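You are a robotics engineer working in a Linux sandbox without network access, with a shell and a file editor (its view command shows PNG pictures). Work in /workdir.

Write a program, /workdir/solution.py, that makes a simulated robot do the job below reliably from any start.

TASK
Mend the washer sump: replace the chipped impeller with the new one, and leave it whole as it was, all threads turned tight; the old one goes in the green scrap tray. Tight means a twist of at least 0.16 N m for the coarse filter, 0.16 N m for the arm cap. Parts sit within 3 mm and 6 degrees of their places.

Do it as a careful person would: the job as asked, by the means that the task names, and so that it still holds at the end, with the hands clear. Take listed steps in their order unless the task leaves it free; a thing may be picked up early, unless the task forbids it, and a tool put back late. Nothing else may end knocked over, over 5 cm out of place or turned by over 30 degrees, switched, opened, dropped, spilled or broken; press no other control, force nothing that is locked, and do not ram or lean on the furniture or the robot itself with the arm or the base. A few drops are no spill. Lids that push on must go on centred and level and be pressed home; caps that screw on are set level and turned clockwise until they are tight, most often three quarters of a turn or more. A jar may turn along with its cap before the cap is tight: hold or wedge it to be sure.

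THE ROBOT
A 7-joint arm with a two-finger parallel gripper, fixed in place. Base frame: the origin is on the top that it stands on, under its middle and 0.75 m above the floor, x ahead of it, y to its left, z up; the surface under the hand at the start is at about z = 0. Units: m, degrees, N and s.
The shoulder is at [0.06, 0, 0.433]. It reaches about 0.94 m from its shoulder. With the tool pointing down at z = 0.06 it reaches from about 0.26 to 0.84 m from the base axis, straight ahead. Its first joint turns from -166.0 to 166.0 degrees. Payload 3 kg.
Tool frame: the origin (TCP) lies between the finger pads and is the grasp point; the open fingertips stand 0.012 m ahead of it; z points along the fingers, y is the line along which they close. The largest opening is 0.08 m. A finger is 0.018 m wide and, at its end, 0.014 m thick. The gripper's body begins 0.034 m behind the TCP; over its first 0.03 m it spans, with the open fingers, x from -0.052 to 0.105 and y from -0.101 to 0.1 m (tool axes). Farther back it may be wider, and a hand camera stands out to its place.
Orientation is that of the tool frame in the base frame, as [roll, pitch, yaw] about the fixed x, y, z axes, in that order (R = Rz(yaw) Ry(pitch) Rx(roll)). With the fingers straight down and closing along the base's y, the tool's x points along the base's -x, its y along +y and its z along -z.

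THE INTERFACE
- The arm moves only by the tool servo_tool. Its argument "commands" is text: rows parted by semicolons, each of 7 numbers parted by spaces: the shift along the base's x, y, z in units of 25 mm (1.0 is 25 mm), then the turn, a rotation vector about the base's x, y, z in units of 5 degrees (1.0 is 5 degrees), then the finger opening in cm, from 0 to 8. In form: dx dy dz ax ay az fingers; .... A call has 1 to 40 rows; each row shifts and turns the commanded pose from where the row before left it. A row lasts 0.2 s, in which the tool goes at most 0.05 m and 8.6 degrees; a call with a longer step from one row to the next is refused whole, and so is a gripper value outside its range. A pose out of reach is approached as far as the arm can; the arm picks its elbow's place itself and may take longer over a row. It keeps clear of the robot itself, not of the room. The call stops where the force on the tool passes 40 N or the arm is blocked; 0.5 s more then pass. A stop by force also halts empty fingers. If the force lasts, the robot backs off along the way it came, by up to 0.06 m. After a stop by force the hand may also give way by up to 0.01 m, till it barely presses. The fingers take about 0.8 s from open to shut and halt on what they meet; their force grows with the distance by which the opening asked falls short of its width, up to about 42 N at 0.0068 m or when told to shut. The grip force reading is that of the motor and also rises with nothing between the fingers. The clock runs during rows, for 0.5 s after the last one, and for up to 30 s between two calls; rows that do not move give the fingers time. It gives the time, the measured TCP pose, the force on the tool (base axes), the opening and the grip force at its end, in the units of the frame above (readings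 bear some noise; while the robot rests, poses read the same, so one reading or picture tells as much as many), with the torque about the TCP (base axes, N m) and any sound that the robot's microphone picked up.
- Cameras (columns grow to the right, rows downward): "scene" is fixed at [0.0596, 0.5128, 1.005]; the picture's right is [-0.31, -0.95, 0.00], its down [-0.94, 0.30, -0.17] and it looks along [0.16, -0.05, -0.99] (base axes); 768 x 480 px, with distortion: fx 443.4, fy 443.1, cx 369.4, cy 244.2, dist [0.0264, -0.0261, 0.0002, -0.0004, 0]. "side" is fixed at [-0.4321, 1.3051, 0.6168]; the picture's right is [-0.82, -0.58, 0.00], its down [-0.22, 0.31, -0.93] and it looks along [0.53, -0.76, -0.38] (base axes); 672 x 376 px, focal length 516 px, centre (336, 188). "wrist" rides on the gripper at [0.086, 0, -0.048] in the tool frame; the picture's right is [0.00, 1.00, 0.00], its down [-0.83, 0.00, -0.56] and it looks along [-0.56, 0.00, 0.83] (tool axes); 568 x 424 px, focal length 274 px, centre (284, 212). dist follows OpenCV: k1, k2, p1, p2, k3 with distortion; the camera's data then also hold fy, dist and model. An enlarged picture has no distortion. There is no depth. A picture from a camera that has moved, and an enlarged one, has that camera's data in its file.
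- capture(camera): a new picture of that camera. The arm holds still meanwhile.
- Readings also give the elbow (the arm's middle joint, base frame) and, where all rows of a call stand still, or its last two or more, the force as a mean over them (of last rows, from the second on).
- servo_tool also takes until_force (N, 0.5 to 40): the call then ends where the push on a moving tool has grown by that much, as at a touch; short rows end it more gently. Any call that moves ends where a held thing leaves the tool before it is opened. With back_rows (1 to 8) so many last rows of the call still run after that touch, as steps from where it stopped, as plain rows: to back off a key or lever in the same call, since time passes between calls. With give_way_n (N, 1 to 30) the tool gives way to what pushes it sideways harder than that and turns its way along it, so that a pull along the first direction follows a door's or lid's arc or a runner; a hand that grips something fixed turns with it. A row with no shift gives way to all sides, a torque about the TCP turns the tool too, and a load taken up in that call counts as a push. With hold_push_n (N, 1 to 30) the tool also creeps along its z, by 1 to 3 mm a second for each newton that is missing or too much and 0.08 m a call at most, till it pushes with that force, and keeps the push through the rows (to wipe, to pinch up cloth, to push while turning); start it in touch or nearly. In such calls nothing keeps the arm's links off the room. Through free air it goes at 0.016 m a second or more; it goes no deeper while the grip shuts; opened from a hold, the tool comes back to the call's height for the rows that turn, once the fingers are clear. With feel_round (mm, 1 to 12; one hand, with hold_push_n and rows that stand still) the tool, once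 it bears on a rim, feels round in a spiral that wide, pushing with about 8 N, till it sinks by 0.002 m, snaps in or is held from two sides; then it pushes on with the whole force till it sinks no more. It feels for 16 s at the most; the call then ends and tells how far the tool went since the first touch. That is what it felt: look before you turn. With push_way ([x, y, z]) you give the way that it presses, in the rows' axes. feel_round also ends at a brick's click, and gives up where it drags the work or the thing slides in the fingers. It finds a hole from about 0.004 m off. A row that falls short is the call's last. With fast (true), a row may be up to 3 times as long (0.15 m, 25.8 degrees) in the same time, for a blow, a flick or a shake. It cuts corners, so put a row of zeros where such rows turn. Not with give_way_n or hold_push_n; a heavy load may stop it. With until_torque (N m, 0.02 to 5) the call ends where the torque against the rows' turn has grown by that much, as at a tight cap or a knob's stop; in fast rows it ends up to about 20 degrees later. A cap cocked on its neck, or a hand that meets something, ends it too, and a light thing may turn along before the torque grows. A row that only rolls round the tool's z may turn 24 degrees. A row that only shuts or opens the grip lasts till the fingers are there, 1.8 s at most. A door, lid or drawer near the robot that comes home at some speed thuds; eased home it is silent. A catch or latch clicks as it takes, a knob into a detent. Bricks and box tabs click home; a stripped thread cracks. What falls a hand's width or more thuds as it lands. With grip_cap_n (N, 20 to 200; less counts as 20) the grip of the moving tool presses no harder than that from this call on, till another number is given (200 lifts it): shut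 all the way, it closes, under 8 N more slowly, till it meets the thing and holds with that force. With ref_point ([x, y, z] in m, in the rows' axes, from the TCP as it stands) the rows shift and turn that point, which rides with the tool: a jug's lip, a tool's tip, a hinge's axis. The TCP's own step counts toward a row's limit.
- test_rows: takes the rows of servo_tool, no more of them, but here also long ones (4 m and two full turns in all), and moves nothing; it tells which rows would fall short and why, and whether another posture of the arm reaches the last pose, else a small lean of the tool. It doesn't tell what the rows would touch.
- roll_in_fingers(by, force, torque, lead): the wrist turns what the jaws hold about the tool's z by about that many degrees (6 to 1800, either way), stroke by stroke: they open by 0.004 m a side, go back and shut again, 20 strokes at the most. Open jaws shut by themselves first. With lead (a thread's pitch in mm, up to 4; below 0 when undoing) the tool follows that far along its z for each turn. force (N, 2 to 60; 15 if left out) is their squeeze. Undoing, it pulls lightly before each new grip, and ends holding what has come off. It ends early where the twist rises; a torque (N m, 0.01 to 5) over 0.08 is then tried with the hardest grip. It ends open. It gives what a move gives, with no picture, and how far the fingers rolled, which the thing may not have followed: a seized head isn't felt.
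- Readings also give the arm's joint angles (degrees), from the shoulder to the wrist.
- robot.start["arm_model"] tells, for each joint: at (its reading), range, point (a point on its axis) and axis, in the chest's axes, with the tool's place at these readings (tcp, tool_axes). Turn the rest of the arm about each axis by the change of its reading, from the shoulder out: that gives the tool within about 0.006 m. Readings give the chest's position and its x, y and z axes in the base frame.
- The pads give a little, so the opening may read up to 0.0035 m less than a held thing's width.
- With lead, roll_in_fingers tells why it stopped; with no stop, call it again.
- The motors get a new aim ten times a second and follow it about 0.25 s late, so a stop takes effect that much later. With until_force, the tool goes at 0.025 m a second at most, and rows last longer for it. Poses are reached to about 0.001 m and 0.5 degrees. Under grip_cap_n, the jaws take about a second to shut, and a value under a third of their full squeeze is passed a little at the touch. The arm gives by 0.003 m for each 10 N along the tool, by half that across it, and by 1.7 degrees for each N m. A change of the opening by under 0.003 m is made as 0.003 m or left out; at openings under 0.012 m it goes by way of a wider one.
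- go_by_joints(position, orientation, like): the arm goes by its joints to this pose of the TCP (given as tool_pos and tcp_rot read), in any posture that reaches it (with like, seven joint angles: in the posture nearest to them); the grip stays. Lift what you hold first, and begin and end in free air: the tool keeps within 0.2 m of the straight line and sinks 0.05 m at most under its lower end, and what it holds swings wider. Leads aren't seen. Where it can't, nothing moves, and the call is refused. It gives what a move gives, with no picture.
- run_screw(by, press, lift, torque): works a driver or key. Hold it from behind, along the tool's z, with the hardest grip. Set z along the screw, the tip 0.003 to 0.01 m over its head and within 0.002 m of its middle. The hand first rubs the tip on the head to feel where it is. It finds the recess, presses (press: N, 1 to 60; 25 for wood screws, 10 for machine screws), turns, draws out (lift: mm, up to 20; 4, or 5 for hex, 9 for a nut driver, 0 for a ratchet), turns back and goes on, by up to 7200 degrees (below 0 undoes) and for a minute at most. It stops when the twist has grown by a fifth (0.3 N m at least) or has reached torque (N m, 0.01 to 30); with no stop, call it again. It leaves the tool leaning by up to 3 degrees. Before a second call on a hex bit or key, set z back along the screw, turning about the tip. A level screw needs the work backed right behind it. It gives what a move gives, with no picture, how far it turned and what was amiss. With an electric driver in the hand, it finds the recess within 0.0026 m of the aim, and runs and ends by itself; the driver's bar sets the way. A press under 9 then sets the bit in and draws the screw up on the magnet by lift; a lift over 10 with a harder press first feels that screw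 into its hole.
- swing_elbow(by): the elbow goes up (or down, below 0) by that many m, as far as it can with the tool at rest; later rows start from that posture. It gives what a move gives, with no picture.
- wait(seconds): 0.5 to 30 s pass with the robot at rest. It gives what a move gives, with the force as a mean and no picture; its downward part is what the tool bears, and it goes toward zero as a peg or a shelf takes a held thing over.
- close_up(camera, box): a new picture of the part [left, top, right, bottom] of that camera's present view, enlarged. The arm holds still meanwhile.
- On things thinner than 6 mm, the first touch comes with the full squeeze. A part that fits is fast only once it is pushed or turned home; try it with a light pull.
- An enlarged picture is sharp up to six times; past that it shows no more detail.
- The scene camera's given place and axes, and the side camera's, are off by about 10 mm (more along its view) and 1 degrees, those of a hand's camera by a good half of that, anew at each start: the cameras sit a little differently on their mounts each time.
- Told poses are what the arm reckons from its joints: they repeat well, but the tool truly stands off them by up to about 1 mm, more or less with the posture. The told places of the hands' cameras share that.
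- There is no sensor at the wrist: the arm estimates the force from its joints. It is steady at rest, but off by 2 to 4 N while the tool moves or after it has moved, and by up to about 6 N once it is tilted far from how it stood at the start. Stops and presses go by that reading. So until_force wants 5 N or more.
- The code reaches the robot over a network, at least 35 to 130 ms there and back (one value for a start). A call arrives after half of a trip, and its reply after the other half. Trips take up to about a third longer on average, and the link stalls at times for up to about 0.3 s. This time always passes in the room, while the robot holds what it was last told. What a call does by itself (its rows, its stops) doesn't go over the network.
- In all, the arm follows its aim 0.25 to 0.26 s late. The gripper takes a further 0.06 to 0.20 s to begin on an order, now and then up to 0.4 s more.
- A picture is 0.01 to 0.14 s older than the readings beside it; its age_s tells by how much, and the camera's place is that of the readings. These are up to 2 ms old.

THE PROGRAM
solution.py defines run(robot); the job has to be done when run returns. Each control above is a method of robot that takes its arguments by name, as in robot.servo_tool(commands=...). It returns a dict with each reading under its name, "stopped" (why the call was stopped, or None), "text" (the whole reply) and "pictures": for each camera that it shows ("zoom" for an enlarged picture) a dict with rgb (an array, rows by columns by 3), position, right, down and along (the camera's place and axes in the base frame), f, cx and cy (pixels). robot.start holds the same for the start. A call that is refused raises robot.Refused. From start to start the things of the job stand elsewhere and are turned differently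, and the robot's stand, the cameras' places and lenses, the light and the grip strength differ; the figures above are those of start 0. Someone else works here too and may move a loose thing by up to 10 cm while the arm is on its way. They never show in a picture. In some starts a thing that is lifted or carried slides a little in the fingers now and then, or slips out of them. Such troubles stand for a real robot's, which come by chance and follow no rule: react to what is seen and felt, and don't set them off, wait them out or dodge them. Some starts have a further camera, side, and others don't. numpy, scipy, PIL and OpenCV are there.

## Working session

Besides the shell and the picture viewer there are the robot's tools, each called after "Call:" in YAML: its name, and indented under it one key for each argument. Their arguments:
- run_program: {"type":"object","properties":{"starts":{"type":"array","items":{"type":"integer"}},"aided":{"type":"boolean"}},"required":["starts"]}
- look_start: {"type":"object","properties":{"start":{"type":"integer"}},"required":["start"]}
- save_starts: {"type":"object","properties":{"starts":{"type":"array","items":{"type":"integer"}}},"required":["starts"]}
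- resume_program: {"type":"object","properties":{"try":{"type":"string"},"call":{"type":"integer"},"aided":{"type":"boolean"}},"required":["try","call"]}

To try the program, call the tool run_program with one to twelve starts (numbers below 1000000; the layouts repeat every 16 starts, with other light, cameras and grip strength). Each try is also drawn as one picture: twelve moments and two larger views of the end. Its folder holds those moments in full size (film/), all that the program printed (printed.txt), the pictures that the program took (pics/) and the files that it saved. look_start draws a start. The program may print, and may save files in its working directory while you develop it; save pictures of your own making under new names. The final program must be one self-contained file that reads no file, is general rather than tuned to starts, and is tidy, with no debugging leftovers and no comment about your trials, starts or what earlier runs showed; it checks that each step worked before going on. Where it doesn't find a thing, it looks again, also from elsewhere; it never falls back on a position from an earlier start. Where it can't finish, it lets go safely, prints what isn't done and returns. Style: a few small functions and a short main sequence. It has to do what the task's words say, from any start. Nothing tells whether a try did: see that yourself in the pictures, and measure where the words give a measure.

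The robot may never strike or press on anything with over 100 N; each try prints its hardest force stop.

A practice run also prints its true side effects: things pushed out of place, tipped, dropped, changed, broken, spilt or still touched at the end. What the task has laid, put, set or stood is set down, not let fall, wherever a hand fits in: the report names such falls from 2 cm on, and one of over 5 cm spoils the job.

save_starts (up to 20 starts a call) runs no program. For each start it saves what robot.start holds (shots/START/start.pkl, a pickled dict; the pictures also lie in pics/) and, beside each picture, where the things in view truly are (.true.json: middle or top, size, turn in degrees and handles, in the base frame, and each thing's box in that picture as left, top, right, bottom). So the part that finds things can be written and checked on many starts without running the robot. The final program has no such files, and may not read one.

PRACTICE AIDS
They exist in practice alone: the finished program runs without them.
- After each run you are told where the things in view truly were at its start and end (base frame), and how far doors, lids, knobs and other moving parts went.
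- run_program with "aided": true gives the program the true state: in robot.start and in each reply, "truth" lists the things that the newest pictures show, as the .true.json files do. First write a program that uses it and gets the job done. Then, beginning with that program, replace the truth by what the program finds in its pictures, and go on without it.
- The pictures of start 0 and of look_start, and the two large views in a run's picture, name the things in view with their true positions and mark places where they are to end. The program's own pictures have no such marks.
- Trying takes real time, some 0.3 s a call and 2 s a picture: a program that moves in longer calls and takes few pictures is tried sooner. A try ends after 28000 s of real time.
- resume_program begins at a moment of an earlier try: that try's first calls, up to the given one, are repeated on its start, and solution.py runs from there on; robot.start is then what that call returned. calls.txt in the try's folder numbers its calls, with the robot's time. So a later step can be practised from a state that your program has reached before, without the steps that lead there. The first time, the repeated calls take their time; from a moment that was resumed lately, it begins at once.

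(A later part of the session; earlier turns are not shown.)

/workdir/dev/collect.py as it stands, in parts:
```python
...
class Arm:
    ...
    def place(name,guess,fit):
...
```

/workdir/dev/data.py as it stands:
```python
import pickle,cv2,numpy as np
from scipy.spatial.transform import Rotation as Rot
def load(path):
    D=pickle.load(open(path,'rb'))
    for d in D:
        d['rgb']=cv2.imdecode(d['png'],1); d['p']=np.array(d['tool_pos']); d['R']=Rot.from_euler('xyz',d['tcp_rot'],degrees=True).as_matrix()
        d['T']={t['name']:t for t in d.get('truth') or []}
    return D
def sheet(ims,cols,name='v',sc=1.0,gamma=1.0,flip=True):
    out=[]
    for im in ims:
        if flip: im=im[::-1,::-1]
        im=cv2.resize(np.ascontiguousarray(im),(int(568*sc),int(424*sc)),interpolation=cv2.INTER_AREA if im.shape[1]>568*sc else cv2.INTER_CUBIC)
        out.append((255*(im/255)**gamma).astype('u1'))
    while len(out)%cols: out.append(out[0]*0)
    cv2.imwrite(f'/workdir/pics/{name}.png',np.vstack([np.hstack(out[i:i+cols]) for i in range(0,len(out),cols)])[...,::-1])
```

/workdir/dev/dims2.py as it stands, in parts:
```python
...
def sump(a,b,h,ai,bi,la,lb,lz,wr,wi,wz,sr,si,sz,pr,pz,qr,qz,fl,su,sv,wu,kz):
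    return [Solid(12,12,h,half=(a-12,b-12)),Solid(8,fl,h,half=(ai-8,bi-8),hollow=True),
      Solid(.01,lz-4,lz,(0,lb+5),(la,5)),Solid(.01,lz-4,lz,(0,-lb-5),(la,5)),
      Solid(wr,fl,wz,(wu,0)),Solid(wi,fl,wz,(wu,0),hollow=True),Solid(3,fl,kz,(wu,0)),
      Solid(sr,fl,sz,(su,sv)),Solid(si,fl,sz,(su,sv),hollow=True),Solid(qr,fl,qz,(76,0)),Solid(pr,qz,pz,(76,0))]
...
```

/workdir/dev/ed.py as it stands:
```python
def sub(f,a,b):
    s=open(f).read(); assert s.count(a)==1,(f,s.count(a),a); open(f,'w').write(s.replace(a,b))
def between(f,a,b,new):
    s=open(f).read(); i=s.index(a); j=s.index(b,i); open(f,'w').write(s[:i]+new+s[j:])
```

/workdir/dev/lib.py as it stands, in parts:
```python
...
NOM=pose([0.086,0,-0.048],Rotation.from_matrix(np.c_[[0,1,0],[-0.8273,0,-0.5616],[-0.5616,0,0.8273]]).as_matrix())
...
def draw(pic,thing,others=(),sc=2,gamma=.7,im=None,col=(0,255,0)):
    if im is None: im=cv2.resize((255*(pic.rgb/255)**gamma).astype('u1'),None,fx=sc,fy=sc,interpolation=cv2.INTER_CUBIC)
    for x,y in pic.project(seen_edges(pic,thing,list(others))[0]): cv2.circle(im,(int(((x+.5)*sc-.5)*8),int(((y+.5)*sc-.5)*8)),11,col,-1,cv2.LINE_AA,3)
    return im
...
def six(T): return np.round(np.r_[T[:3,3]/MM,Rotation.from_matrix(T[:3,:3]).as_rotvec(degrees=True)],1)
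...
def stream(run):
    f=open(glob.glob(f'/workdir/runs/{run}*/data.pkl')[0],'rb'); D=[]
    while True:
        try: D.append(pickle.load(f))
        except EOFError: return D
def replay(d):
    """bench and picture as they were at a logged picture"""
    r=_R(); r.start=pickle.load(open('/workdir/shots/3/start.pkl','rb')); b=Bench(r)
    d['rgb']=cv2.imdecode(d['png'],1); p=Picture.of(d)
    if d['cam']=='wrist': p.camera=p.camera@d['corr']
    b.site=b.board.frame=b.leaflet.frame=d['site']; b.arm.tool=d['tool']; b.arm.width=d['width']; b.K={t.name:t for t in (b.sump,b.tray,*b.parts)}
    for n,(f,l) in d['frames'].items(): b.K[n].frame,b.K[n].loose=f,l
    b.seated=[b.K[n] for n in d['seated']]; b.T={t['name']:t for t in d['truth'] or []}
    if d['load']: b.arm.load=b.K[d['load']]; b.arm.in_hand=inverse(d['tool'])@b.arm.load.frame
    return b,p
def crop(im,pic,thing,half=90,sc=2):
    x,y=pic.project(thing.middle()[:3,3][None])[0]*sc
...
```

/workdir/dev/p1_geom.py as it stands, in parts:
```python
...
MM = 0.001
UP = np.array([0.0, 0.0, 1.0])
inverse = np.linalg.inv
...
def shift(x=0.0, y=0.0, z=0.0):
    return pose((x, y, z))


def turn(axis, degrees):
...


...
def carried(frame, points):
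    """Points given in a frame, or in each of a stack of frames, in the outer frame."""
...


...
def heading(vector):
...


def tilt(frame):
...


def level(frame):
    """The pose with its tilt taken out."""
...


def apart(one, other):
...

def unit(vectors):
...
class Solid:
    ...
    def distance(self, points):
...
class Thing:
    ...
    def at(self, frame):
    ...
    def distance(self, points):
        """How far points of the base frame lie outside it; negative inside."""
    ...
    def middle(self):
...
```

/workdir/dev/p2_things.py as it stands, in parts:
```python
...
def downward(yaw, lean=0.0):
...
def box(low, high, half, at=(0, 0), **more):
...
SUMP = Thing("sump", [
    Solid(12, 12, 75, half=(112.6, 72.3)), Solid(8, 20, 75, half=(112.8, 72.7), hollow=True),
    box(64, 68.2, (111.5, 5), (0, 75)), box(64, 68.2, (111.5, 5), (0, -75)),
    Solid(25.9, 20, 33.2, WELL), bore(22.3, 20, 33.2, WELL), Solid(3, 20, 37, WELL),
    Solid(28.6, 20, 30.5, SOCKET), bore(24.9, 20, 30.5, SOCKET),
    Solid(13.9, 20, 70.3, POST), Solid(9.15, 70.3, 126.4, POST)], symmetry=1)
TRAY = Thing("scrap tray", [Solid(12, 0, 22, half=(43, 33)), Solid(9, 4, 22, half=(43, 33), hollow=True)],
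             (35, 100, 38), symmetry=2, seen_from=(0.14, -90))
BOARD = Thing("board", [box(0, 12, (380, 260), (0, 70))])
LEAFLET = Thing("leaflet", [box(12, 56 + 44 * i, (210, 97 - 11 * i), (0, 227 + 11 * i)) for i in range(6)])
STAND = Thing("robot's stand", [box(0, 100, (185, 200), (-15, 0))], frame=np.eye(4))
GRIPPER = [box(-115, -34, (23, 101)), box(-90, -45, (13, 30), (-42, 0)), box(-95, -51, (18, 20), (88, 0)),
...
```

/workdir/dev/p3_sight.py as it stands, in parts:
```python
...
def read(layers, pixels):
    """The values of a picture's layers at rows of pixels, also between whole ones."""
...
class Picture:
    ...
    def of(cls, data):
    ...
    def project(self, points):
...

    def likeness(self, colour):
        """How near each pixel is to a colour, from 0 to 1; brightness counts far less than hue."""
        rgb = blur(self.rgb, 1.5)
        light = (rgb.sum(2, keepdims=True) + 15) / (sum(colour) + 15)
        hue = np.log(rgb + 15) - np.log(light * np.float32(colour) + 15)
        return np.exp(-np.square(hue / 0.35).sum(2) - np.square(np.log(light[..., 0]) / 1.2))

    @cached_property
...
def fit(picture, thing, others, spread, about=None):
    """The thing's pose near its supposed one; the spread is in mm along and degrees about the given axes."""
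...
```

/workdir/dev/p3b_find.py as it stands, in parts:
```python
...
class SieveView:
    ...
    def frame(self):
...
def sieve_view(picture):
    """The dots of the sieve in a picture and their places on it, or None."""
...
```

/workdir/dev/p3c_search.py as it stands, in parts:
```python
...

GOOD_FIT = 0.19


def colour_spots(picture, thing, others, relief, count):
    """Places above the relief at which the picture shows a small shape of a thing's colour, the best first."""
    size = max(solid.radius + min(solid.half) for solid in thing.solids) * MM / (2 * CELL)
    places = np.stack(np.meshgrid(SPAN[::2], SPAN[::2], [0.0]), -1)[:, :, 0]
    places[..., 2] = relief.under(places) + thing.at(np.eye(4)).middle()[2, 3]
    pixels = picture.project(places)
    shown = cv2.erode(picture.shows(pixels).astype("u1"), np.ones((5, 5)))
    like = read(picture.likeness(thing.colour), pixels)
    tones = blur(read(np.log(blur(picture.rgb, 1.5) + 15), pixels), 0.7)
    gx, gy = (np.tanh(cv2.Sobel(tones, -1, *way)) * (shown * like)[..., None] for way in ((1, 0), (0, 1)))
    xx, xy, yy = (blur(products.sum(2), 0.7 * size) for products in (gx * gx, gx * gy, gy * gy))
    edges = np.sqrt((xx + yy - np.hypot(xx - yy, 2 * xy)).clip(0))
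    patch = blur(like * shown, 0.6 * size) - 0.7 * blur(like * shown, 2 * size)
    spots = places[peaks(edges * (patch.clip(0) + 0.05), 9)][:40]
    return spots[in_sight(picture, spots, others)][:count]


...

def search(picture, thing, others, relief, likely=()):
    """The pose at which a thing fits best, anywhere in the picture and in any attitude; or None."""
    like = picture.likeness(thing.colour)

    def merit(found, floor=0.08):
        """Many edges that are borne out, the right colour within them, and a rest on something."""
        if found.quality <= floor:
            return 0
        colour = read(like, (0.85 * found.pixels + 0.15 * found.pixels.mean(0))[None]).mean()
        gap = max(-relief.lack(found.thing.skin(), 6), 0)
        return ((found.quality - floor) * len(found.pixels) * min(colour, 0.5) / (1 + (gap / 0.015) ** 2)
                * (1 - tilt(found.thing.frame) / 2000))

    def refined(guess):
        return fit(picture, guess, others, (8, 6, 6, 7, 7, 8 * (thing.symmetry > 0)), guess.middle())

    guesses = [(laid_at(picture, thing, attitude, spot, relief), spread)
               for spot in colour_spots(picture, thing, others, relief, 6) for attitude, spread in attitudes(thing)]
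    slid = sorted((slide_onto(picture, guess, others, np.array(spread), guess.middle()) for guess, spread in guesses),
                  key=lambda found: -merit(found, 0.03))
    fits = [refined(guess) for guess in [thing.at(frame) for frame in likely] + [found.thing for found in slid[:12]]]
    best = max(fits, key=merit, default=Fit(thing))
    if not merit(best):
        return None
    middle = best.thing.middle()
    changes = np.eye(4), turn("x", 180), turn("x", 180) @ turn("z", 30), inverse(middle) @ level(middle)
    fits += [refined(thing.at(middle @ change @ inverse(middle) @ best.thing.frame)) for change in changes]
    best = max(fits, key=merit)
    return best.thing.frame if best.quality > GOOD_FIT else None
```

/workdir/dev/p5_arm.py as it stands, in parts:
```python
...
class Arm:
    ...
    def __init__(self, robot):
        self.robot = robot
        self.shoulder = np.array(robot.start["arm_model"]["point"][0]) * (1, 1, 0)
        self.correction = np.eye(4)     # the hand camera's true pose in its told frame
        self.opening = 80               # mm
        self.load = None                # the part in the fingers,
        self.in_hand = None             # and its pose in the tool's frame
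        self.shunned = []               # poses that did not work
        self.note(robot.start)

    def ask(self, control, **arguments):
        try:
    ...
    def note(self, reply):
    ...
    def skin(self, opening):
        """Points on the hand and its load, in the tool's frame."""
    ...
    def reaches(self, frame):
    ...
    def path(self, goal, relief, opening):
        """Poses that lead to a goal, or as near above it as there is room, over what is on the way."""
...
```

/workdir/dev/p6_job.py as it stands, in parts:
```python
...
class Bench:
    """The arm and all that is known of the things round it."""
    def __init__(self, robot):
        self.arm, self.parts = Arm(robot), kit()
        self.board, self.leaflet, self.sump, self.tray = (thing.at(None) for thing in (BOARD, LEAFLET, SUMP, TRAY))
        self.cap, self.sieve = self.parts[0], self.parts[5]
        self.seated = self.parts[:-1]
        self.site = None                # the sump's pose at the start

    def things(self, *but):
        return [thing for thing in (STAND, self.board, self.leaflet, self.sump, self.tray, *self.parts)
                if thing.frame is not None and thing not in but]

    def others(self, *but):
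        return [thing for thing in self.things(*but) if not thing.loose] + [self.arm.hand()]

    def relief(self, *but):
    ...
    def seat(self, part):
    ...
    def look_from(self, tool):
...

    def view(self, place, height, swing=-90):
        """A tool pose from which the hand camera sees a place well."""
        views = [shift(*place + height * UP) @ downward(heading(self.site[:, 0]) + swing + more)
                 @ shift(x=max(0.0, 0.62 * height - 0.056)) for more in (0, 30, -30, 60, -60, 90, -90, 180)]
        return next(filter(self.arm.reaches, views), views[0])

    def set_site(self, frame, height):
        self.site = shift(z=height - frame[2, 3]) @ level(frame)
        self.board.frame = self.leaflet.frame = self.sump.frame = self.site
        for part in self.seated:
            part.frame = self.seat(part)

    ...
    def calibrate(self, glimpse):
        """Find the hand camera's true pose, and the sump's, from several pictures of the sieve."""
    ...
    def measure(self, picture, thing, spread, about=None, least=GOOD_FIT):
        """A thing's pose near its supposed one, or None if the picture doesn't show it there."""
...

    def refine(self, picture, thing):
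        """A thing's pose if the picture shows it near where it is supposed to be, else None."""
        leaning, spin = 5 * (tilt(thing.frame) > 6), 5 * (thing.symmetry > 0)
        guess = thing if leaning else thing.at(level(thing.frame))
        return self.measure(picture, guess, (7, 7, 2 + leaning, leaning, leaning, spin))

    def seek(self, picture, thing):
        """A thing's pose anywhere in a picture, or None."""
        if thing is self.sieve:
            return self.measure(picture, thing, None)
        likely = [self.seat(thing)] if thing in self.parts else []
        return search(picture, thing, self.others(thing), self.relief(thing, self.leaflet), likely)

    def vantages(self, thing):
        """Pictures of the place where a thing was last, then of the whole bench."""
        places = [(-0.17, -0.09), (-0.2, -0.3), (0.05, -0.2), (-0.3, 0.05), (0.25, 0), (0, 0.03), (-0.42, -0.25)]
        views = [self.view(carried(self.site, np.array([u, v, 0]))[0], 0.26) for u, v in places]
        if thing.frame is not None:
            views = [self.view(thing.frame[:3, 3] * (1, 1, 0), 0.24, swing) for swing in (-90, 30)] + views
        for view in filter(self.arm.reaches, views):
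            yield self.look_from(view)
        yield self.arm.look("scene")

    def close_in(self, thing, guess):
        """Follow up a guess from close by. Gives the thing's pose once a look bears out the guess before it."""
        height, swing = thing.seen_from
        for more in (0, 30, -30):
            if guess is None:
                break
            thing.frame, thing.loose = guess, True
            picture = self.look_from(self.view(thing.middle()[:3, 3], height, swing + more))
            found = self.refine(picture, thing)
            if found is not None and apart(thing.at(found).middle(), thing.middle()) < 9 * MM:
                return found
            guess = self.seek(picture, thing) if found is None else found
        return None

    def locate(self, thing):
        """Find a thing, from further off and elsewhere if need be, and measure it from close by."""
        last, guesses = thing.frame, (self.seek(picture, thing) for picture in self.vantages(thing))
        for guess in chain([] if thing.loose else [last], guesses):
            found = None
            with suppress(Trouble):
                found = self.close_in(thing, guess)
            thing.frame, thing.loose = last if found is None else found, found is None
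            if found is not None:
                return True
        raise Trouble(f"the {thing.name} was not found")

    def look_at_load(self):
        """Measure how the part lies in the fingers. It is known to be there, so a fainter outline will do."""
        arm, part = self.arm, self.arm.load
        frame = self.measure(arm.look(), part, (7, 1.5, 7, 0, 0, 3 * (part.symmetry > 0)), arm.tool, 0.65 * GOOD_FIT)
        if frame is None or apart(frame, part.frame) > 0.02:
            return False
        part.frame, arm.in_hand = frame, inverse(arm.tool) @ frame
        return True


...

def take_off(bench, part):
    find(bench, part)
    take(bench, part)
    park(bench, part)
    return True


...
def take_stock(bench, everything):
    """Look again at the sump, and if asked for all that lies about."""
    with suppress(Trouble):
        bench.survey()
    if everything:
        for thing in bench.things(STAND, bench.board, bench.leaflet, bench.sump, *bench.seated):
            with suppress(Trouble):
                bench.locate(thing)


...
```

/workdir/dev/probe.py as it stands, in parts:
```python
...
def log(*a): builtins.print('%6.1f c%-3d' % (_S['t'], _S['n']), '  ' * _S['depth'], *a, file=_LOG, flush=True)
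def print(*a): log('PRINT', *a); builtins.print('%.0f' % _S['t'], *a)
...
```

```bash
cd /workdir/dev && grep -n -A32 "DROPPED chipped" ../runs/041_start217/log.txt | cut -c1-170 | head -50
```

```text
238: 513.2 c218    DROPPED chipped impeller tool [-72.  -1.  81.]
239- 517.2 c219  PRINT Trying again: the chipped impeller slipped out of the fingers
240- 517.2 c219  > let_go 
241- 520.1 c221  < let_go -> None   
242- 521.9 c224  PIC 31 wrist (-0.4 -20.1 200.2 y-269.9 t179.9) [17.7, 4.2, -12.3, 156.5, 2.9, 19.3, 47.7]
243- 521.9 c224     truth chipped impeller [-71.9   0.4  32.8] yaw 2 tilt 0
244- 521.9 c224  = fit sump(0.2 -0.4 0.0 y0.1 t0.0) -> q0.30 n1187 (0.0 -0.4 -0.0 y0.1 t0.0)   
245- 521.9 c224  > scrap chipped impeller(-71.4 -0.9 95.1 y0.1 t0.0)
246- 521.9 c224    > locate scrap tray(-249.7 25.1 10.4 y-180.1 t0.0)
247- 525.6 c227      PIC 32 wrist (-249.5 -6.2 161.4 y-269.9 t180.0) [25.2, 35.2, -6.2, 111.7, 6.6, 33.4, 59.6]
248- 525.6 c227      = fit scrap tray(-249.7 25.1 10.4 y-180.1 t0.0) -> q0.40 n307 (-249.5 24.8 10.3 y-180.0 t0.0)   
249- 525.6 c227    < locate -> True   
250- 525.6 c227    > locate chipped impeller(-71.4 -0.9 95.1 y0.1 t0.0)
251- 528.6 c230      PIC 33 wrist (-70.8 -93.1 239.5 y-269.9 t179.9) [28.0, -0.5, -9.2, 153.1, -0.1, 27.3, 63.9]
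252- 528.6 c230      = search chipped impeller(-71.4 -0.9 95.1 y0.1 t0.0) -> (-69.8 0.9 29.0 y-2.5 t16.3) [12.4s]  
253- 543.6 c233      PIC 34 wrist (-70.6 -2.5 130.7 y-269.9 t179.9) [17.3, 23.8, -6.5, 142.0, 10.7, 14.5, 45.9]
254- 543.6 c233      = fit chipped impeller(-69.8 0.9 29.0 y-2.5 t16.3) -> q0.20 n167 (-69.4 1.0 28.4 y-1.0 t19.6)   
255- 543.6 c233    < locate -> True [12.7s]  
256- 543.6 c233    > take chipped impeller(-69.4 1.0 28.4 y-1.0 t19.6)
257- 543.6 c233      = choose_hold chipped impeller(-69.4 1.0 28.4 y-1.0 t19.6) -> [(347.0 -318.8 25.3 y-149.9 t180.0) 15]   
258- 550.1 c236      = lower (-71.8 -7.2 52.4 y73.2 t160.4) 12 -> 0.36   
259- 553.0 c238      = pull 10 -> [9.00 1.00]   z 62.6
260- 553.0 c238    < take -> None   
261- 555.5 c241    STOP servo_tool stopped in row 4: the held thing left the tool; the commanded pose is now the measured one [40.0, 35.8, -22.8, 128.3, 11.9, 15.4, 63.9]
262- 555.5 c241  PRINT Trying again: the chipped impeller slipped out of the fingers
263- 555.5 c241  > let_go 
264- 558.8 c243  < let_go -> None   
265- 561.1 c246  PIC 35 wrist (0.1 -20.9 199.6 y-269.9 t179.9) [37.6, 4.9, -31.0, 156.5, 7.4, 19.4, 44.6]
266- 561.1 c246     truth chipped impeller [-93.2  51.3  32.8] yaw -109 tilt 0
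267- 561.1 c246  = fit sump(0.0 -0.4 0.0 y0.1 t0.0) -> q0.30 n1185 (0.3 -0.2 -0.0 y0.1 t0.0)   
268- 561.1 c246  > scrap chipped impeller(-155.4 17.8 92.8 y6.5 t10.4)
269- 561.1 c246    > locate scrap tray(-249.5 24.8 10.3 y-180.0 t0.0)
270- 564.8 c249      PIC 36 wrist (-249.7 -5.7 161.6 y-269.9 t179.9) [38.5, 37.2, -19.7, 110.9, 20.6, 35.3, 50.5]
```

```bash
cd /workdir/dev && cat > t23.py <<'E'
from lib import *
import json
R='/workdir/runs/042_start304/pics/'
def pic(n):
    d=json.load(open(R+f'{n:03d}_wrist.json')); d['rgb']=cv2.imread(R+f'{n:03d}_wrist.png')[...,::-1].copy(); return Picture.of(d)
corr,sv,mis=calibrate([sieve_view(pic(n)) for n in (10,13,17,20)])
r=type('R',(),{})(); r.start=pickle.load(open('/workdir/shots/3/start.pkl','rb')); b=Bench(r)
b.set_site(sv,sv[2,3]-.068); b.seated=[]; K={p.name:p for p in b.parts}
for p in b.parts:
    z=.012 if p.rest[1]>-190 else 0
    p.frame=b.site@shift(p.rest[0]*MM,p.rest[1]*MM,z)
b.tray.frame=shift(.285,.605,.012+b.site[2,3])@turn('z',160); K['chipped impeller'].frame=shift(.287,.606,.016)
new=K['new impeller']; new.frame=b.site@shift(-.2228,-.197,.01); new.loose=True
print(six(K['bearing ring'].frame),six(b.site))
ims=[]
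for n in (223,226,239,252,271):
    p=pic(n); b.arm.tool=p.camera@inverse(NOM); p.camera=p.camera@corr
    t=time.time(); f=b.seek(p,new); print(n,None if f is None else (six(f),round(tilt(f)),round(fit(p,new.at(f),b.others(new),(2,2,2,2,2,2)).quality,2)),round(time.time()-t,1))
    ims.append(draw(p,new.at(f),b.others(new)) if f is not None else p.rgb)
sheet(ims,3,flip=False)
E
python3 t23.py
```

```text
[ 49.2 616.9   1.8   0.    0.  -89.9] [319.5 347.2   1.8   0.    0.  -89.9]
223 (array([ 46.4, 613.8,  30. ,  15.4, 151.5,  22. ]), 149, np.float64(0.35)) 12.6
226 (array([ 46.3, 616.3,  24. ,  14.9, -18.1, -14.6]), 23, np.float64(0.22)) 12.3
239 (array([ 52. , 616.9,  20.4,  23.1, 115.8,  16.1]), 117, np.float64(0.54)) 12.4
252 (array([ 44.8, 611. ,  35.3, -68.3, 120.1,   9.9]), 138, np.float64(0.35)) 12.7
271 (array([ 94.1, 490.7,   2.7,  -0.5,  -0.7, 140.4]), 1, np.float64(0.42)) 13.6
```

```bash
cd /workdir/dev && cp -r . /tmp/dev_042 && python3 - <<'E'
from ed import *
sub('p6_job.py','''    def others(self, *but):''','''    def lying(self):
        """The parts that lie about."""
        return [part for part in self.parts if part.frame is not None and part not in (self.arm.load, *self.seated)]

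    def others(self, *but):''')
sub('p6_job.py','''self.relief(thing, self.leaflet), likely)''','''self.relief(thing, self.leaflet, *self.lying()), likely)''')
E
python3 t23.py; cat > t24.py <<'E'
from lib import *
D=stream('041_start217'); ims=[]
for i in (33,34):
    b,p=replay(D[i]); t=b.K['chipped impeller']; s=t.at(b.seat(t))
    for sp in ((8,6,6,7,7,8),(2,2,3,0,0,30),(7,7,2,0,0,5)):
        f=fit(p,s,b.others(t),sp,s.middle()); print(i,sp,round(f.quality,3),len(f.pixels),six(inverse(b.site)@f.thing.frame))
        ims.append(crop(draw(p,f.thing,b.others(t),sc=4,gamma=.5),p,f.thing,45,4))
    f=b.seek(p,t); print('seek',f if f is None else six(inverse(b.site)@f))
sheet(ims,3,flip=False,sc=.9)
E
python3 t24.py
```

```text
[ 49.2 616.9   1.8   0.    0.  -89.9] [319.5 347.2   1.8   0.    0.  -89.9]
223 (array([ 124.6,  473.3,    8. , -152.5,   -0.3,   89.8]), 119, np.float64(0.21)) 12.5
226 (array([245.4, 798.5,  31.3,  34.9,  62.4, -22.7]), 71, np.float64(0.21)) 11.9
239 (array([ 52.3, 616.8,  19.9, -11.3, 118.1,  -5.1]), 119, np.float64(0.55)) 12.5
252 (array([  63. ,  611.8,   18.4,   99. ,   -5.6, -145.5]), 68, np.float64(0.26)) 12.7
271 (array([ 94.1, 490.7,   2.7,  -0.5,  -0.7, 140.4]), 1, np.float64(0.42)) 12.2
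33 (8, 6, 6, 7, 7, 8) 0.258 102 [-70.8  -1.1  21.3   1.1  -1.    2.7]
33 (2, 2, 3, 0, 0, 30) 0.252 105 [-71.1  -0.7  20.5  -0.   -0.    3.3]
33 (7, 7, 2, 0, 0, 5) 0.26 106 [-71.1  -3.2  23.6  -0.   -0.    3.2]
seek [-69.8   0.9  29.   16.2  -2.   -2.7]
34 (8, 6, 6, 7, 7, 8) 0.308 131 [-71.8   0.8  18.6   0.2   0.4   2.1]
34 (2, 2, 3, 0, 0, 30) 0.326 137 [-71.6  -0.3  20.2  -0.   -0.    2. ]
34 (7, 7, 2, 0, 0, 5) 0.326 138 [-71.6  -0.4  20.4  -0.   -0.    2. ]
seek [-71.7   0.4  19.3   0.4  -0.  121.9]
```

View /workdir/pics/v.png

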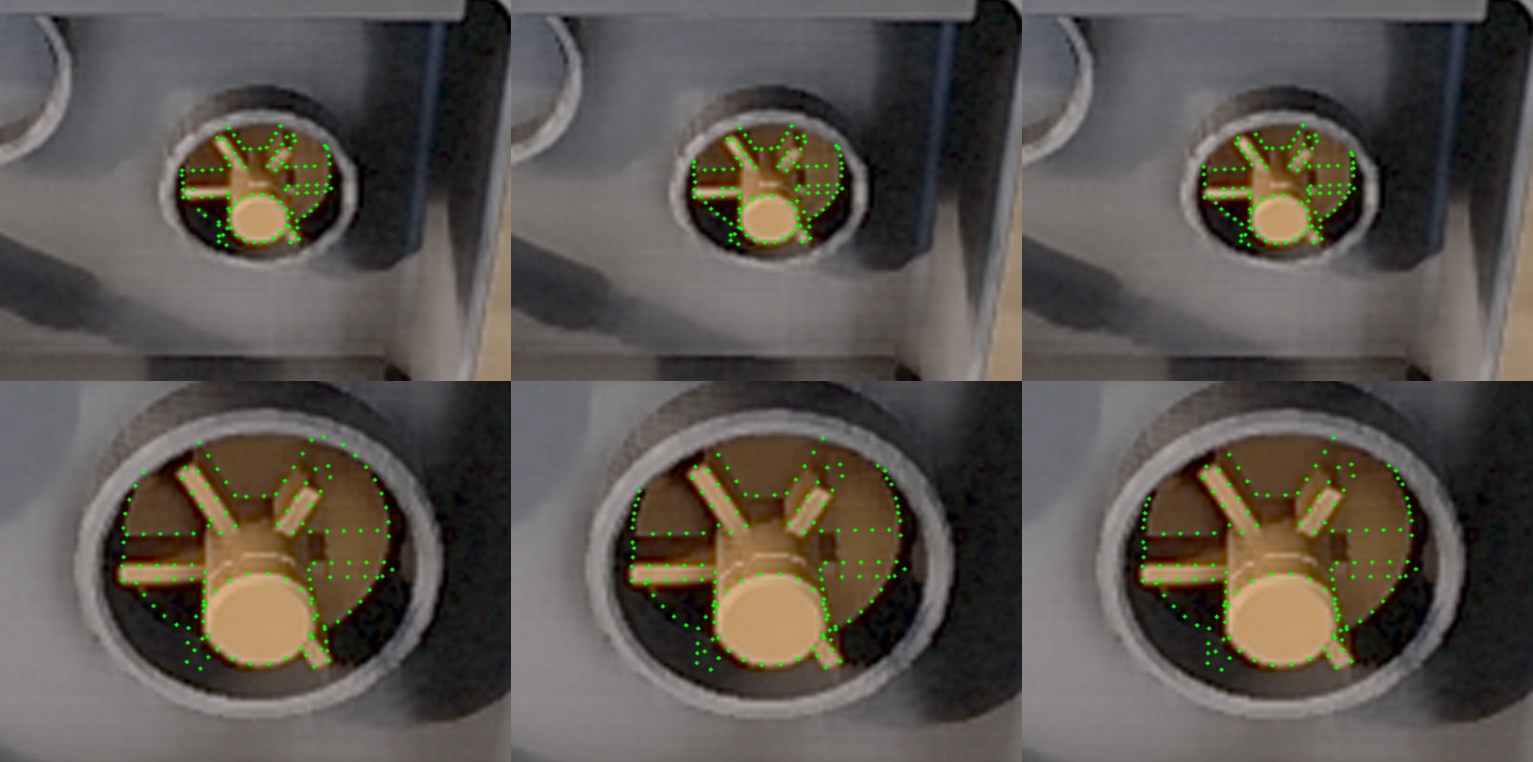

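```bash
cd /workdir/dev && python3 - <<'E'
from ed import *
# masks in the colour search
sub('p3_sight.py','''    def likeness(self, colour):
        """How near each pixel is to a colour, from 0 to 1; brightness counts far less than hue."""
''','''    def likeness(self, colour, known):
        """How near each pixel is to a colour, from 0 to 1, or 0 where one of the known things is seen.
        Brightness counts far less than hue."""
''')
sub('p3_sight.py','''        return np.exp(-np.square(hue / 0.35).sum(2) - np.square(np.log(light[..., 0]) / 1.2))
''','''        like = np.exp(-np.square(hue / 0.35).sum(2) - np.square(np.log(light[..., 0]) / 1.2))
        for thing in known:
            outline = cv2.convexHull(self.project(thing.skin()).round().astype("i4"))
            cv2.polylines(cv2.fillConvexPoly(like, outline, 0), [outline], True, 0, 5)
        return like
''')
sub('p3c_search.py','''def colour_spots(picture, thing, others, relief, count):
    """Places above the relief at which the picture shows a small shape of a thing's colour, the best first."""''','''def colour_spots(picture, like, thing, others, relief):
    """The places above the relief at which the picture best shows a small shape of a thing's colour."""''')
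sub('p3c_search.py','read(picture.likeness(thing.colour), pixels)','read(like, pixels)')
sub('p3c_search.py','others)][:count]','others)][:6]')
sub('p3c_search.py','''def search(picture, thing, others, relief, likely=()):
    """The pose at which a thing fits best, anywhere in the picture and in any attitude; or None."""
    like = picture.likeness(thing.colour)
''','''def search(picture, thing, others, relief, likely, decoys):
    """The pose at which a thing fits best, anywhere in the picture but on the decoys, in any attitude; or None."""
    like = picture.likeness(thing.colour, decoys)
''')
sub('p3c_search.py','colour_spots(picture, thing, others, relief, 6) for','colour_spots(picture, like, thing, others, relief) for')
sub('p2_things.py','''STAND = Thing(''','''TOWEL = Thing("towel", [box(0, 65, (125, 62), (-545, -82))])
STAND = Thing(''')
sub('p6_job.py','''        self.board, self.leaflet, self.sump, self.tray = (thing.at(None) for thing in (BOARD, LEAFLET, SUMP, TRAY))
''','''        self.board, *self.clutter = (thing.at(None) for thing in (BOARD, LEAFLET, TOWEL))
        self.sump, self.tray = SUMP.at(None), TRAY.at(None)
''')
sub('p6_job.py','(STAND, self.board, self.leaflet, self.sump, self.tray, *self.parts)','(STAND, self.board, *self.clutter, self.sump, self.tray, *self.parts)')
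sub('p6_job.py','''        self.board.frame = self.leaflet.frame = self.sump.frame = self.site
''','''        for thing in (self.board, *self.clutter, self.sump):
            thing.frame = self.site
''')
between('p6_job.py','''        likely = [self.seat(thing)]''','''    def vantages''','''        likely = [thing.frame] * (thing.frame is not None) + ([self.seat(thing)] if thing in self.parts else [])
        decoys = [part for part in self.lying() if part.colour and part is not thing and not part.loose] + self.clutter
        return search(picture, thing, self.others(thing), self.relief(thing, *decoys), likely, decoys)

''')
sub('p6_job.py','''        for thing in bench.things(STAND, bench.board, bench.leaflet, bench.sump, *bench.seated):
''','''        for thing in (bench.tray, *bench.lying()):
''')
sub('lib.py','b.site=b.board.frame=b.leaflet.frame=d','b.site=b.board.frame=b.clutter[0].frame=b.clutter[1].frame=d')
E
python3 t23.py; python3 t24.py | grep seek; grep -c "= search" ../runs/0{24,36,38,41,43}*/log.txt | grep -v ":2$" | tr '\n' ' '; nproc
```

```text
[ 49.2 616.9   1.8   0.    0.  -89.9] [319.5 347.2   1.8   0.    0.  -89.9]
223 (array([123.5, 475.7,  11.5, 139.1, -38.7, -78.9]), 121, np.float64(0.24)) 11.1
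226 None 11.1
239 None 11.4
252 None 12.1
271 (array([ 94.1, 490.7,   2.7,  -0.5,  -0.7, 140.4]), 1, np.float64(0.42)) 12.1
seek [-69.8   0.9  29.   16.2  -2.   -2.7]
seek [-71.7   0.4  19.3   0.4  -0.  121.9]
../runs/024_start10/log.txt:11 ../runs/024_start11/log.txt:11 ../runs/024_start12/log.txt:7 ../runs/024_start13/log.txt:5 ../runs/024_start14/log.txt:10 ../runs/024_start16/log.txt:6 ../runs/024_start17/log.txt:7 ../runs/024_start18/log.txt:7 ../runs/036_start109/log.txt:4 ../runs/036_start112/log.txt:3 ../runs/036_start202/log.txt:3 ../runs/036_start204/log.txt:3 ../runs/036_start208/log.txt:3 ../runs/038_start210/log.txt:3 ../runs/038_start211/log.txt:9 ../runs/038_start212/log.txt:4 ../runs/038_start213/log.txt:8 ../runs/038_start214/log.txt:10 ../runs/038_start215/log.txt:9 ../runs/038_start216/log.txt:13 ../runs/038_start225/log.txt:30 ../runs/041_start217/log.txt:6 ../runs/041_start218/log.txt:10 ../runs/041_start219/log.txt:12 ../runs/041_start222/log.txt:7 ../runs/041_start223/log.txt:9 ../runs/041_start225/log.txt:13 ../runs/041_start241/log.txt:6 ../runs/041_start257/log.txt:9 ../runs/043_start308/log.txt:3 2
```

```bash
cd /workdir/dev && python3 - <<'E'
from ed import *
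sub('p3c_search.py','''GOOD_FIT = 0.19
''','''GOOD_FIT, CLEAR_FIT = 0.19, 0.27
''')
between('p6_job.py','''    def view(self''','''    def set_site''','''    def view(self, place, height, swing=-90, covers=()):
        """A tool pose from which the hand camera sees a place well, past the things that might cover it."""
        def drawbacks(tool):
            sight = place + np.linspace(0.02, 0.15, 30)[:, None] * unit(carried(tool, self.arm.eye) - place)
            return not self.arm.reaches(tool), any(cover.distance(sight).min() < 10 * MM for cover in covers)

        return min((shift(*place + height * UP) @ downward(heading(self.site[:, 0]) + swing + more)
                    @ shift(x=max(0.0, 0.62 * height - 0.056)) for more in (0, 30, -30, 60, -60, 90, -90, 180)),
                   key=drawbacks)

''')
between('p6_job.py','''    def refine(self''','''    def seek''','''    def refine(self, picture, thing, least=GOOD_FIT):
        """A thing's pose if the picture shows it near where it is supposed to be, else None."""
        leaning, spin = 5 * (tilt(thing.frame) > 6), 5 * (thing.symmetry > 0)
        guess = thing if leaning else thing.at(level(thing.frame))
        return self.measure(picture, guess, (7, 7, 2 + leaning, leaning, leaning, spin), least=least)

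''')
between('p6_job.py','''    def close_in''','''    def locate''','''    def recognise(self, picture, thing):
        """A thing's pose in a close picture, or None. Unless it plainly stands where supposed, it is sought."""
        found = self.refine(picture, thing, CLEAR_FIT) if tilt(thing.frame) < 6 else None
        if found is not None:
            return found
        found = self.seek(picture, thing)
        return None if found is None else self.refine(picture, thing.at(found))

    def close_in(self, thing, guess):
        """Follow up a guess from close by. Gives the thing's pose once a look bears out the guess before it."""
        height, swing = thing.seen_from
        for more in (0, 30, -30):
            if guess is None:
                break
            thing.frame, thing.loose = guess, True
            view = self.view(thing.middle()[:3, 3], height, swing + more, self.things(thing))
            guess = self.recognise(self.look_from(view), thing)
            if guess is not None and apart(thing.at(guess).middle(), thing.middle()) < 9 * MM:
                return guess
        return None

''')
sub('p6_job.py','''    def look_at_load(self):''','''    def look_round(self, place):
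        """Make sure that the parts near a place still lie where they did."""
        near = [part for part in self.lying() if part.distance(place[None]) < 0.17]
        if near:
            picture = self.look_from(self.view(np.mean([part.frame[:3, 3] for part in near], axis=0), 0.19))
            for part in [part for part in near if self.refine(picture, part) is None]:
                self.locate(part)

    def look_at_load(self):''')
sub('p6_job.py','''def take_off(bench, part):
''','''def take_off(bench, part):
    bench.look_round(carried(bench.site, np.array([*part.rest, 0]) * MM)[0])
''')
sub('p5_arm.py','''        self.note(robot.start)
''','''        self.note(robot.start)
        self.eye = carried(inverse(self.tool), np.array(robot.start["pictures"]["wrist"]["position"]))[0]
''')
E
cat > t25.py <<'E'
# regression: every logged search, old code against new, judged by the truth
import sys,re,glob,os
os.environ['OMP_NUM_THREADS']='1'
import lib as N
N.cv2.setNumThreads(1)
np=N.np; MM=N.MM
out=open(f'/tmp/t25_{sys.argv[1]}.txt','w')
runs=sorted(os.path.basename(os.path.dirname(f)) for f in glob.glob('../runs/038*/log.txt')+glob.glob('../runs/041*/log.txt') if '038_start225' not in f)
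for run in runs[int(sys.argv[1])::2]:
    D=N.stream(run); i=None; jobs=[]; L=open(f'../runs/{run}/log.txt').read().splitlines()
    for k,l in enumerate(L):
        m=re.search(r'PIC (\d+)',l)
        if m: i=int(m[1])
        m=re.search(r'= search ([a-z ]+?)(None|\().*-> (None|\(\S+ \S+ \S+ \S+ \S+\))',l)
        if m: jobs.append((i,m[1],'far',m[3]))
        m=re.search(r'= fit ([a-z ]+)\(.*-> (q\S+ n\S+ \(\S+ \S+ \S+ y\S+ t([\d.]+)\))',l)
        if m and '< locate -> True' in ''.join(L[k+1:k+2]) and (float(m[3])>6 or float(m[2][1:5])<.27): jobs.append((i,m[1],'close',m[2]))
    for i,name,kind,old in jobs:
        if name=='scrap tray' and kind=='far' and i>8: continue
        b,p=N.replay(D[i]); t=b.K[name]; f=b.seek(p,t) if kind=='far' else b.recognise(p,t)
        T=b.T.get(name); c=T and np.array(T.get('centre',T.get('top')))
        err=None if f is None or not T else round(float(np.linalg.norm((t.at(f).middle()[:3,3]-c)[:2])/MM),1)
        print(run[:3],run[9:],i,kind,name,'| old',old,'| new',None if f is None else (np.round((N.inverse(b.site)@f)[:3,3]/MM).tolist(),round(N.tilt(f))),'| err',err,'tilt',T and T.get('tilt'),'' if T else 'NOT IN VIEW',file=out,flush=True)
E
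(python3 t25.py 0 > /tmp/e0 2>&1 &) ; (python3 t25.py 1 > /tmp/e1 2>&1 &) ; sleep 570; cat /tmp/e0 /tmp/e1; wc -l /tmp/t25_*.txt
```

```text
   72 /tmp/t25_0.txt
   62 /tmp/t25_1.txt
  134 total
```

```bash
while pgrep -f t25.py >/dev/null; do sleep 5; done; cat /tmp/e0 /tmp/e1; cat /tmp/t25_*.txt | grep -v "far scrap tray" | python3 -c "
import sys,re
ok=0
for l in sys.stdin:
    m=re.search(r'new \(.*, (\d+)\) \| err (\S+) tilt (\S+)',l)
    if m and m[2]!='None' and float(m[2])<5 and abs(int(m[1])-float(m[3]))<7: ok+=1; continue
    print(l.rstrip()[:190])
print('good',ok)"; grep -c "scrap tray" /tmp/t25_*.txt;  grep "scrap tray" /tmp/t25_*.txt | grep -o "err [^ ]*" | tr '\n' ' '
```

```text
038 214 57 far fine filter | old (-83.7 -258.6 -15.2 y-206.5 t15.8) | new ([-84.0, -259.0, -15.0], 16) | err 14.8 tilt 0
038 214 76 far arm cap | old (-336.9 -263.7 -7.3 y89.0 t9.2) | new ([-337.0, -264.0, -7.0], 9) | err 5.4 tilt 0
038 216 11 far arm cap | old (50.0 10.3 103.1 y-164.6 t11.0) | new ([48.0, 10.0, 105.0], 12) | err 11.9 tilt 7
038 216 12 far arm cap | old (43.1 -2.8 115.0 y77.8 t13.6) | new ([43.0, -3.0, 115.0], 14) | err 0.1 tilt 7
038 216 13 close arm cap | old q0.37 n83 (44.0 -2.4 115.1 y77.4 t15.6) | new ([44.0, -2.0, 115.0], 16) | err 0.5 tilt 7
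038 216 66 far fine filter | old (-89.8 -204.6 15.8 y-97.8 t66.8) | new ([-90.0, -205.0, 16.0], 67) | err 38.1 tilt 0
038 216 67 far fine filter | old (-89.5 -235.8 11.5 y-101.1 t39.3) | new ([-89.0, -236.0, 11.0], 39) | err 15.2 tilt 0
038 216 76 far fine filter | old (-83.5 -210.7 27.0 y-254.7 t64.6) | new ([-84.0, -211.0, 27.0], 65) | err 3.6 tilt 79
038 216 84 close fine filter | old q0.32 n193 (-83.4 -214.9 28.3 y-258.3 t73.4) | new ([-82.0, -210.0, 24.0], 68) | err 4.8 tilt 79
041 222 33 far chipped impeller | old (-70.8 2.4 26.7 y-65.4 t15.0) | new ([-71.0, 2.0, 27.0], 15) | err 1.2 tilt 0
041 225 39 far chipped impeller | old (-73.2 -7.7 39.1 y2.4 t17.1) | new ([-73.0, -8.0, 39.0], 17) | err 10.7 tilt 0
041 225 49 far pump cover | old (-130.6 -145.3 12.2 y-268.4 t0.5) | new ([-131.0, -145.0, 12.0], 0) | err 13.1 tilt 1
041 257 45 far pump cover | old (-70.9 -145.4 38.2 y-91.4 t175.8) | new ([-71.0, -145.0, 38.0], 176) | err 2.3 tilt 0
041 257 49 far pump cover | old (-148.8 -137.5 45.9 y-239.1 t116.4) | new ([-149.0, -138.0, 46.0], 116) | err 3.0 tilt 143
041 257 50 close pump cover | old q0.23 n185 (-147.2 -135.9 44.6 y-239.1 t120.4) | new ([-152.0, -121.0, 31.0], 38) | err 9.7 tilt 143
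038 211 72 far arm cap | old (-341.2 -264.7 -7.1 y-225.1 t2.0) | new ([-341.0, -265.0, -7.0], 2) | err 5.4 tilt 0
038 215 70 far arm cap | old (-343.6 -271.2 1.3 y14.8 t7.4) | new ([-344.0, -271.0, 1.0], 7) | err 2.0 tilt 0
041 217 33 far chipped impeller | old (-69.8 0.9 29.0 y-2.5 t16.3) | new ([-70.0, 1.0, 29.0], 16) | err 3.3 tilt 0
041 217 37 far chipped impeller | old (-94.3 45.1 27.9 y-106.9 t3.2) | new ([-94.0, 45.0, 28.0], 3) | err 6.6 tilt 0
041 219 36 far chipped impeller | old (-70.7 -7.3 33.3 y-63.4 t4.0) | new ([-71.0, -7.0, 33.0], 4) | err 8.8 tilt 0
041 223 11 far arm cap | old (31.3 -1.2 111.9 y29.8 t2.7) | new ([32.0, -6.0, 115.0], 9) | err 3.9 tilt 0
041 223 31 far chipped impeller | old (-71.5 -4.5 29.3 y-112.5 t3.7) | new ([-72.0, -4.0, 29.0], 4) | err 5.4 tilt 0
good 115
/tmp/t25_0.txt:8
/tmp/t25_1.txt:7
err 4.6 err 3.2 err 0.7 err 3.5 err 1.7 err 4.5 err 2.5 err 5.3 err 0.1 err 0.3 err 3.4 err 0.3 err 2.7 err 4.2 err 1.2 
```

```bash
cd /workdir/dev && cat > t26.py <<'E'
from lib import *
ims=[]
for run,i,name in (('041_start257',49,'pump cover'),('041_start257',50,'pump cover'),('041_start257',45,'pump cover'),('038_start216',66,'fine filter'),('038_start216',67,'fine filter'),('038_start216',84,'fine filter')):
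    D=stream(run); b,p=replay(D[i]); t=b.K[name]; f=b.seek(p,t); T=b.T[name]
    r=fit(p,t.at(f),b.others(t),(2,2,2,2,2,0)); print(run,i,round(r.quality,2),len(r.pixels),round(tilt(f)),T)
    ims.append(crop(draw(p,t.at(f),b.others(t),sc=3,gamma=.6),p,t.at(f),80,3))
sheet(ims,3,flip=False,sc=.9)
E
python3 t26.py; grep -A40 "PIC 49" ../runs/041_start257/log.txt | grep -v truth | cut -c1-160 | head -40
```

```text
041_start257 49 0.35 173 116 {'name': 'pump cover', 'centre': [0.198, 0.402, 0.033], 'size': [0.059, 0.059, 0.039], 'yaw': -116.0, 'tilt': 143, 'foot_top_z': [-0.008, 0.073]}
041_start257 50 0.32 128 41 {'name': 'pump cover', 'centre': [0.198, 0.402, 0.033], 'size': [0.059, 0.059, 0.039], 'yaw': -116.0, 'tilt': 143, 'foot_top_z': [-0.008, 0.073]}
041_start257 45 0.41 169 176 {'name': 'pump cover', 'centre': [0.171, 0.318, 0.032], 'size': [0.059, 0.059, 0.039], 'yaw': -97.0, 'tilt': 0, 'foot_top_z': [0.012, 0.051]}
038_start216 66 0.32 172 67 {'name': 'fine filter', 'centre': [0.345, 0.273, 0.029], 'size': [0.058, 0.058, 0.058], 'yaw': -135.0, 'tilt': 0, 'foot_top_z': [0.0, 0.058]}
038_start216 67 0.36 144 39 {'name': 'fine filter', 'centre': [0.345, 0.273, 0.029], 'size': [0.058, 0.058, 0.058], 'yaw': -135.0, 'tilt': 0, 'foot_top_z': [0.0, 0.058]}
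038_start216 84 0.31 199 74 {'name': 'fine filter', 'centre': [0.399, 0.212, 0.037], 'size': [0.058, 0.058, 0.058], 'yaw': -130.0, 'tilt': 79, 'foot_top_z': [-0.002, 0.075]}
 652.1 c315      PIC 49 wrist (-159.1 -226.3 239.2 y90.0 t179.9) [67.6, -2.0, 17.9, 154.8, 1.3, 27.2, 84.4]
 652.1 c315      = search pump cover(-159.5 -133.2 44.2 y-84.6 t99.2) -> (-148.8 -137.5 45.9 y-239.1 t116.4) [6.9s]  
 661.5 c318      PIC 50 wrist (-157.3 -122.9 127.7 y90.0 t179.9) [58.9, 21.4, 8.9, 148.3, -17.2, 11.1, 84.1]
 661.5 c318      = fit pump cover(-148.8 -137.5 45.9 y-239.1 t116.4) -> q0.23 n185 (-147.2 -135.9 44.6 y-239.1 t120.4)   
 661.5 c318    < locate -> True [7.2s]  
 661.5 c318    > take pump cover(-147.2 -135.9 44.6 y-239.1 t120.4)
 661.5 c318      = choose_hold pump cover(-147.2 -135.9 44.6 y-239.1 t120.4) -> [(247.4 -323.1 4.0 y-269.9 t70.0) 58.90]   
 668.2 c321      = lower (-150.3 -130.6 45.3 y-239.1 t169.4) 12 -> 0.23   
 671.4 c323      = pull 10 -> [9.90 2.70]   z 56.4
 671.4 c323    < take -> None   
 671.4 c323    > park pump cover(-146.5 -135.2 54.7 y-239.3 t120.4)
 679.8 c327      PIC 51 wrist (-161.2 -136.2 121.2 y-90.0 t139.0) [-13.8, 71.8, 62.3, 133.0, -44.3, 49.5, -95.3]
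 679.8 c327      = fit pump cover(-161.2 -132.9 115.9 y-90.0 t69.0) -> q0.32 n114 (-159.4 -134.2 119.7 y-90.0 t69.0)   
 679.8 c327      in hand True [-3.5  1.8 -2. ] [-0.  0. -0.]
 685.4 c328      = lower (-160.0 -135.6 40.8 y-90.0 t139.0) 7 -> 3.35  stopped in row 24: the force on the tool changed b 
 686.5 c329      = set_down pump cover(-146.5 -135.2 54.7 y-239.3 t120.4) (-160.0 -135.6 44.7 y-90.0 t139.0) -> True   
 686.5 c329    < park -> None [1.0s]  
 686.5 c329  < put_on -> False [8.6s]  
 697.9 c333  STOP go_by_joints None [45.8, -2.6, 0.3, 166.3, 0.8, 15.9, 45.5]
 697.9 c333  = jump (-0.2 -20.9 199.8 y90.0 t179.6) -> None   
 697.9 c334  PIC 52 wrist (-0.6 -20.7 199.4 y89.9 t179.6) [45.8, -2.6, 0.3, 166.3, 0.8, 15.9, 45.5]
 697.9 c334  = fit sump(0.2 -0.4 0.0 y0.0 t0.0) -> q0.32 n1170 (0.2 -0.2 -0.0 y0.1 t0.0)   
 697.9 c334  > locate scrap tray(-250.2 24.7 11.4 y-180.0 t0.0)
 701.3 c337    PIC 53 wrist (-250.0 -6.1 163.2 y89.9 t179.9) [58.5, 27.9, 4.1, 124.9, -4.2, 27.3, 66.0]
 701.3 c337    = fit scrap tray(-250.2 24.7 11.4 y-180.0 t0.0) -> q0.37 n349 (-250.2 24.8 11.2 y-179.9 t0.0)   
 701.3 c337  < locate -> True   
 701.3 c337  > locate arm cap(-341.5 -270.3 0.4 y-0.1 t0.0)
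 704.5 c340    PIC 54 wrist (-341.4 -269.9 98.8 y-269.7 t179.9) [86.2, 40.2, 4.3, 115.3, -6.8, 24.7, 95.5]
 704.5 c340    = fit arm cap(-341.5 -270.3 0.4 y-0.1 t0.0) -> q0.42 n82 (-341.5 -270.1 0.4 y-0.1 t0.0)   
 704.5 c340  < locate -> True   
 704.5 c340  > locate spray arm(-200.0 -371.5 -0.3 y-0.2 t0.0)
 708.2 c343    PIC 55 wrist (-175.4 -371.4 138.0 y-180.1 t179.8) [76.8, 22.1, 22.0, 145.8, -31.7, 15.9, 38.3]
 708.2 c343    = fit spray arm(-200.0 -371.5 -0.3 y-0.2 t0.0) -> q0.57 n281 (-200.2 -371.4 -0.2 y-0.2 t0.0)   
 708.2 c343  < locate -> True   
 708.2 c343  > locate bearing ring(-271.7 -270.8 0.2 y-0.0 t0.0)
 711.9 c346    PIC 56 wrist (-271.9 -271.4 103.3 y-269.9 t180.0) [86.4, 32.8, 3.8, 130.2, -7.1, 17.2, 96.4]
 711.9 c346    = fit bearing ring(-271.7 -270.8 0.2 y-0.0 t0.0) -> q0.54 n108 (-270.6 -270.5 0.6 y-0.0 t0.0)   
 711.9 c346  < locate -> True   
 711.9 c346  > locate coarse filter(-189.7 -269.2 0.1 y-0.0 t0.0)
```

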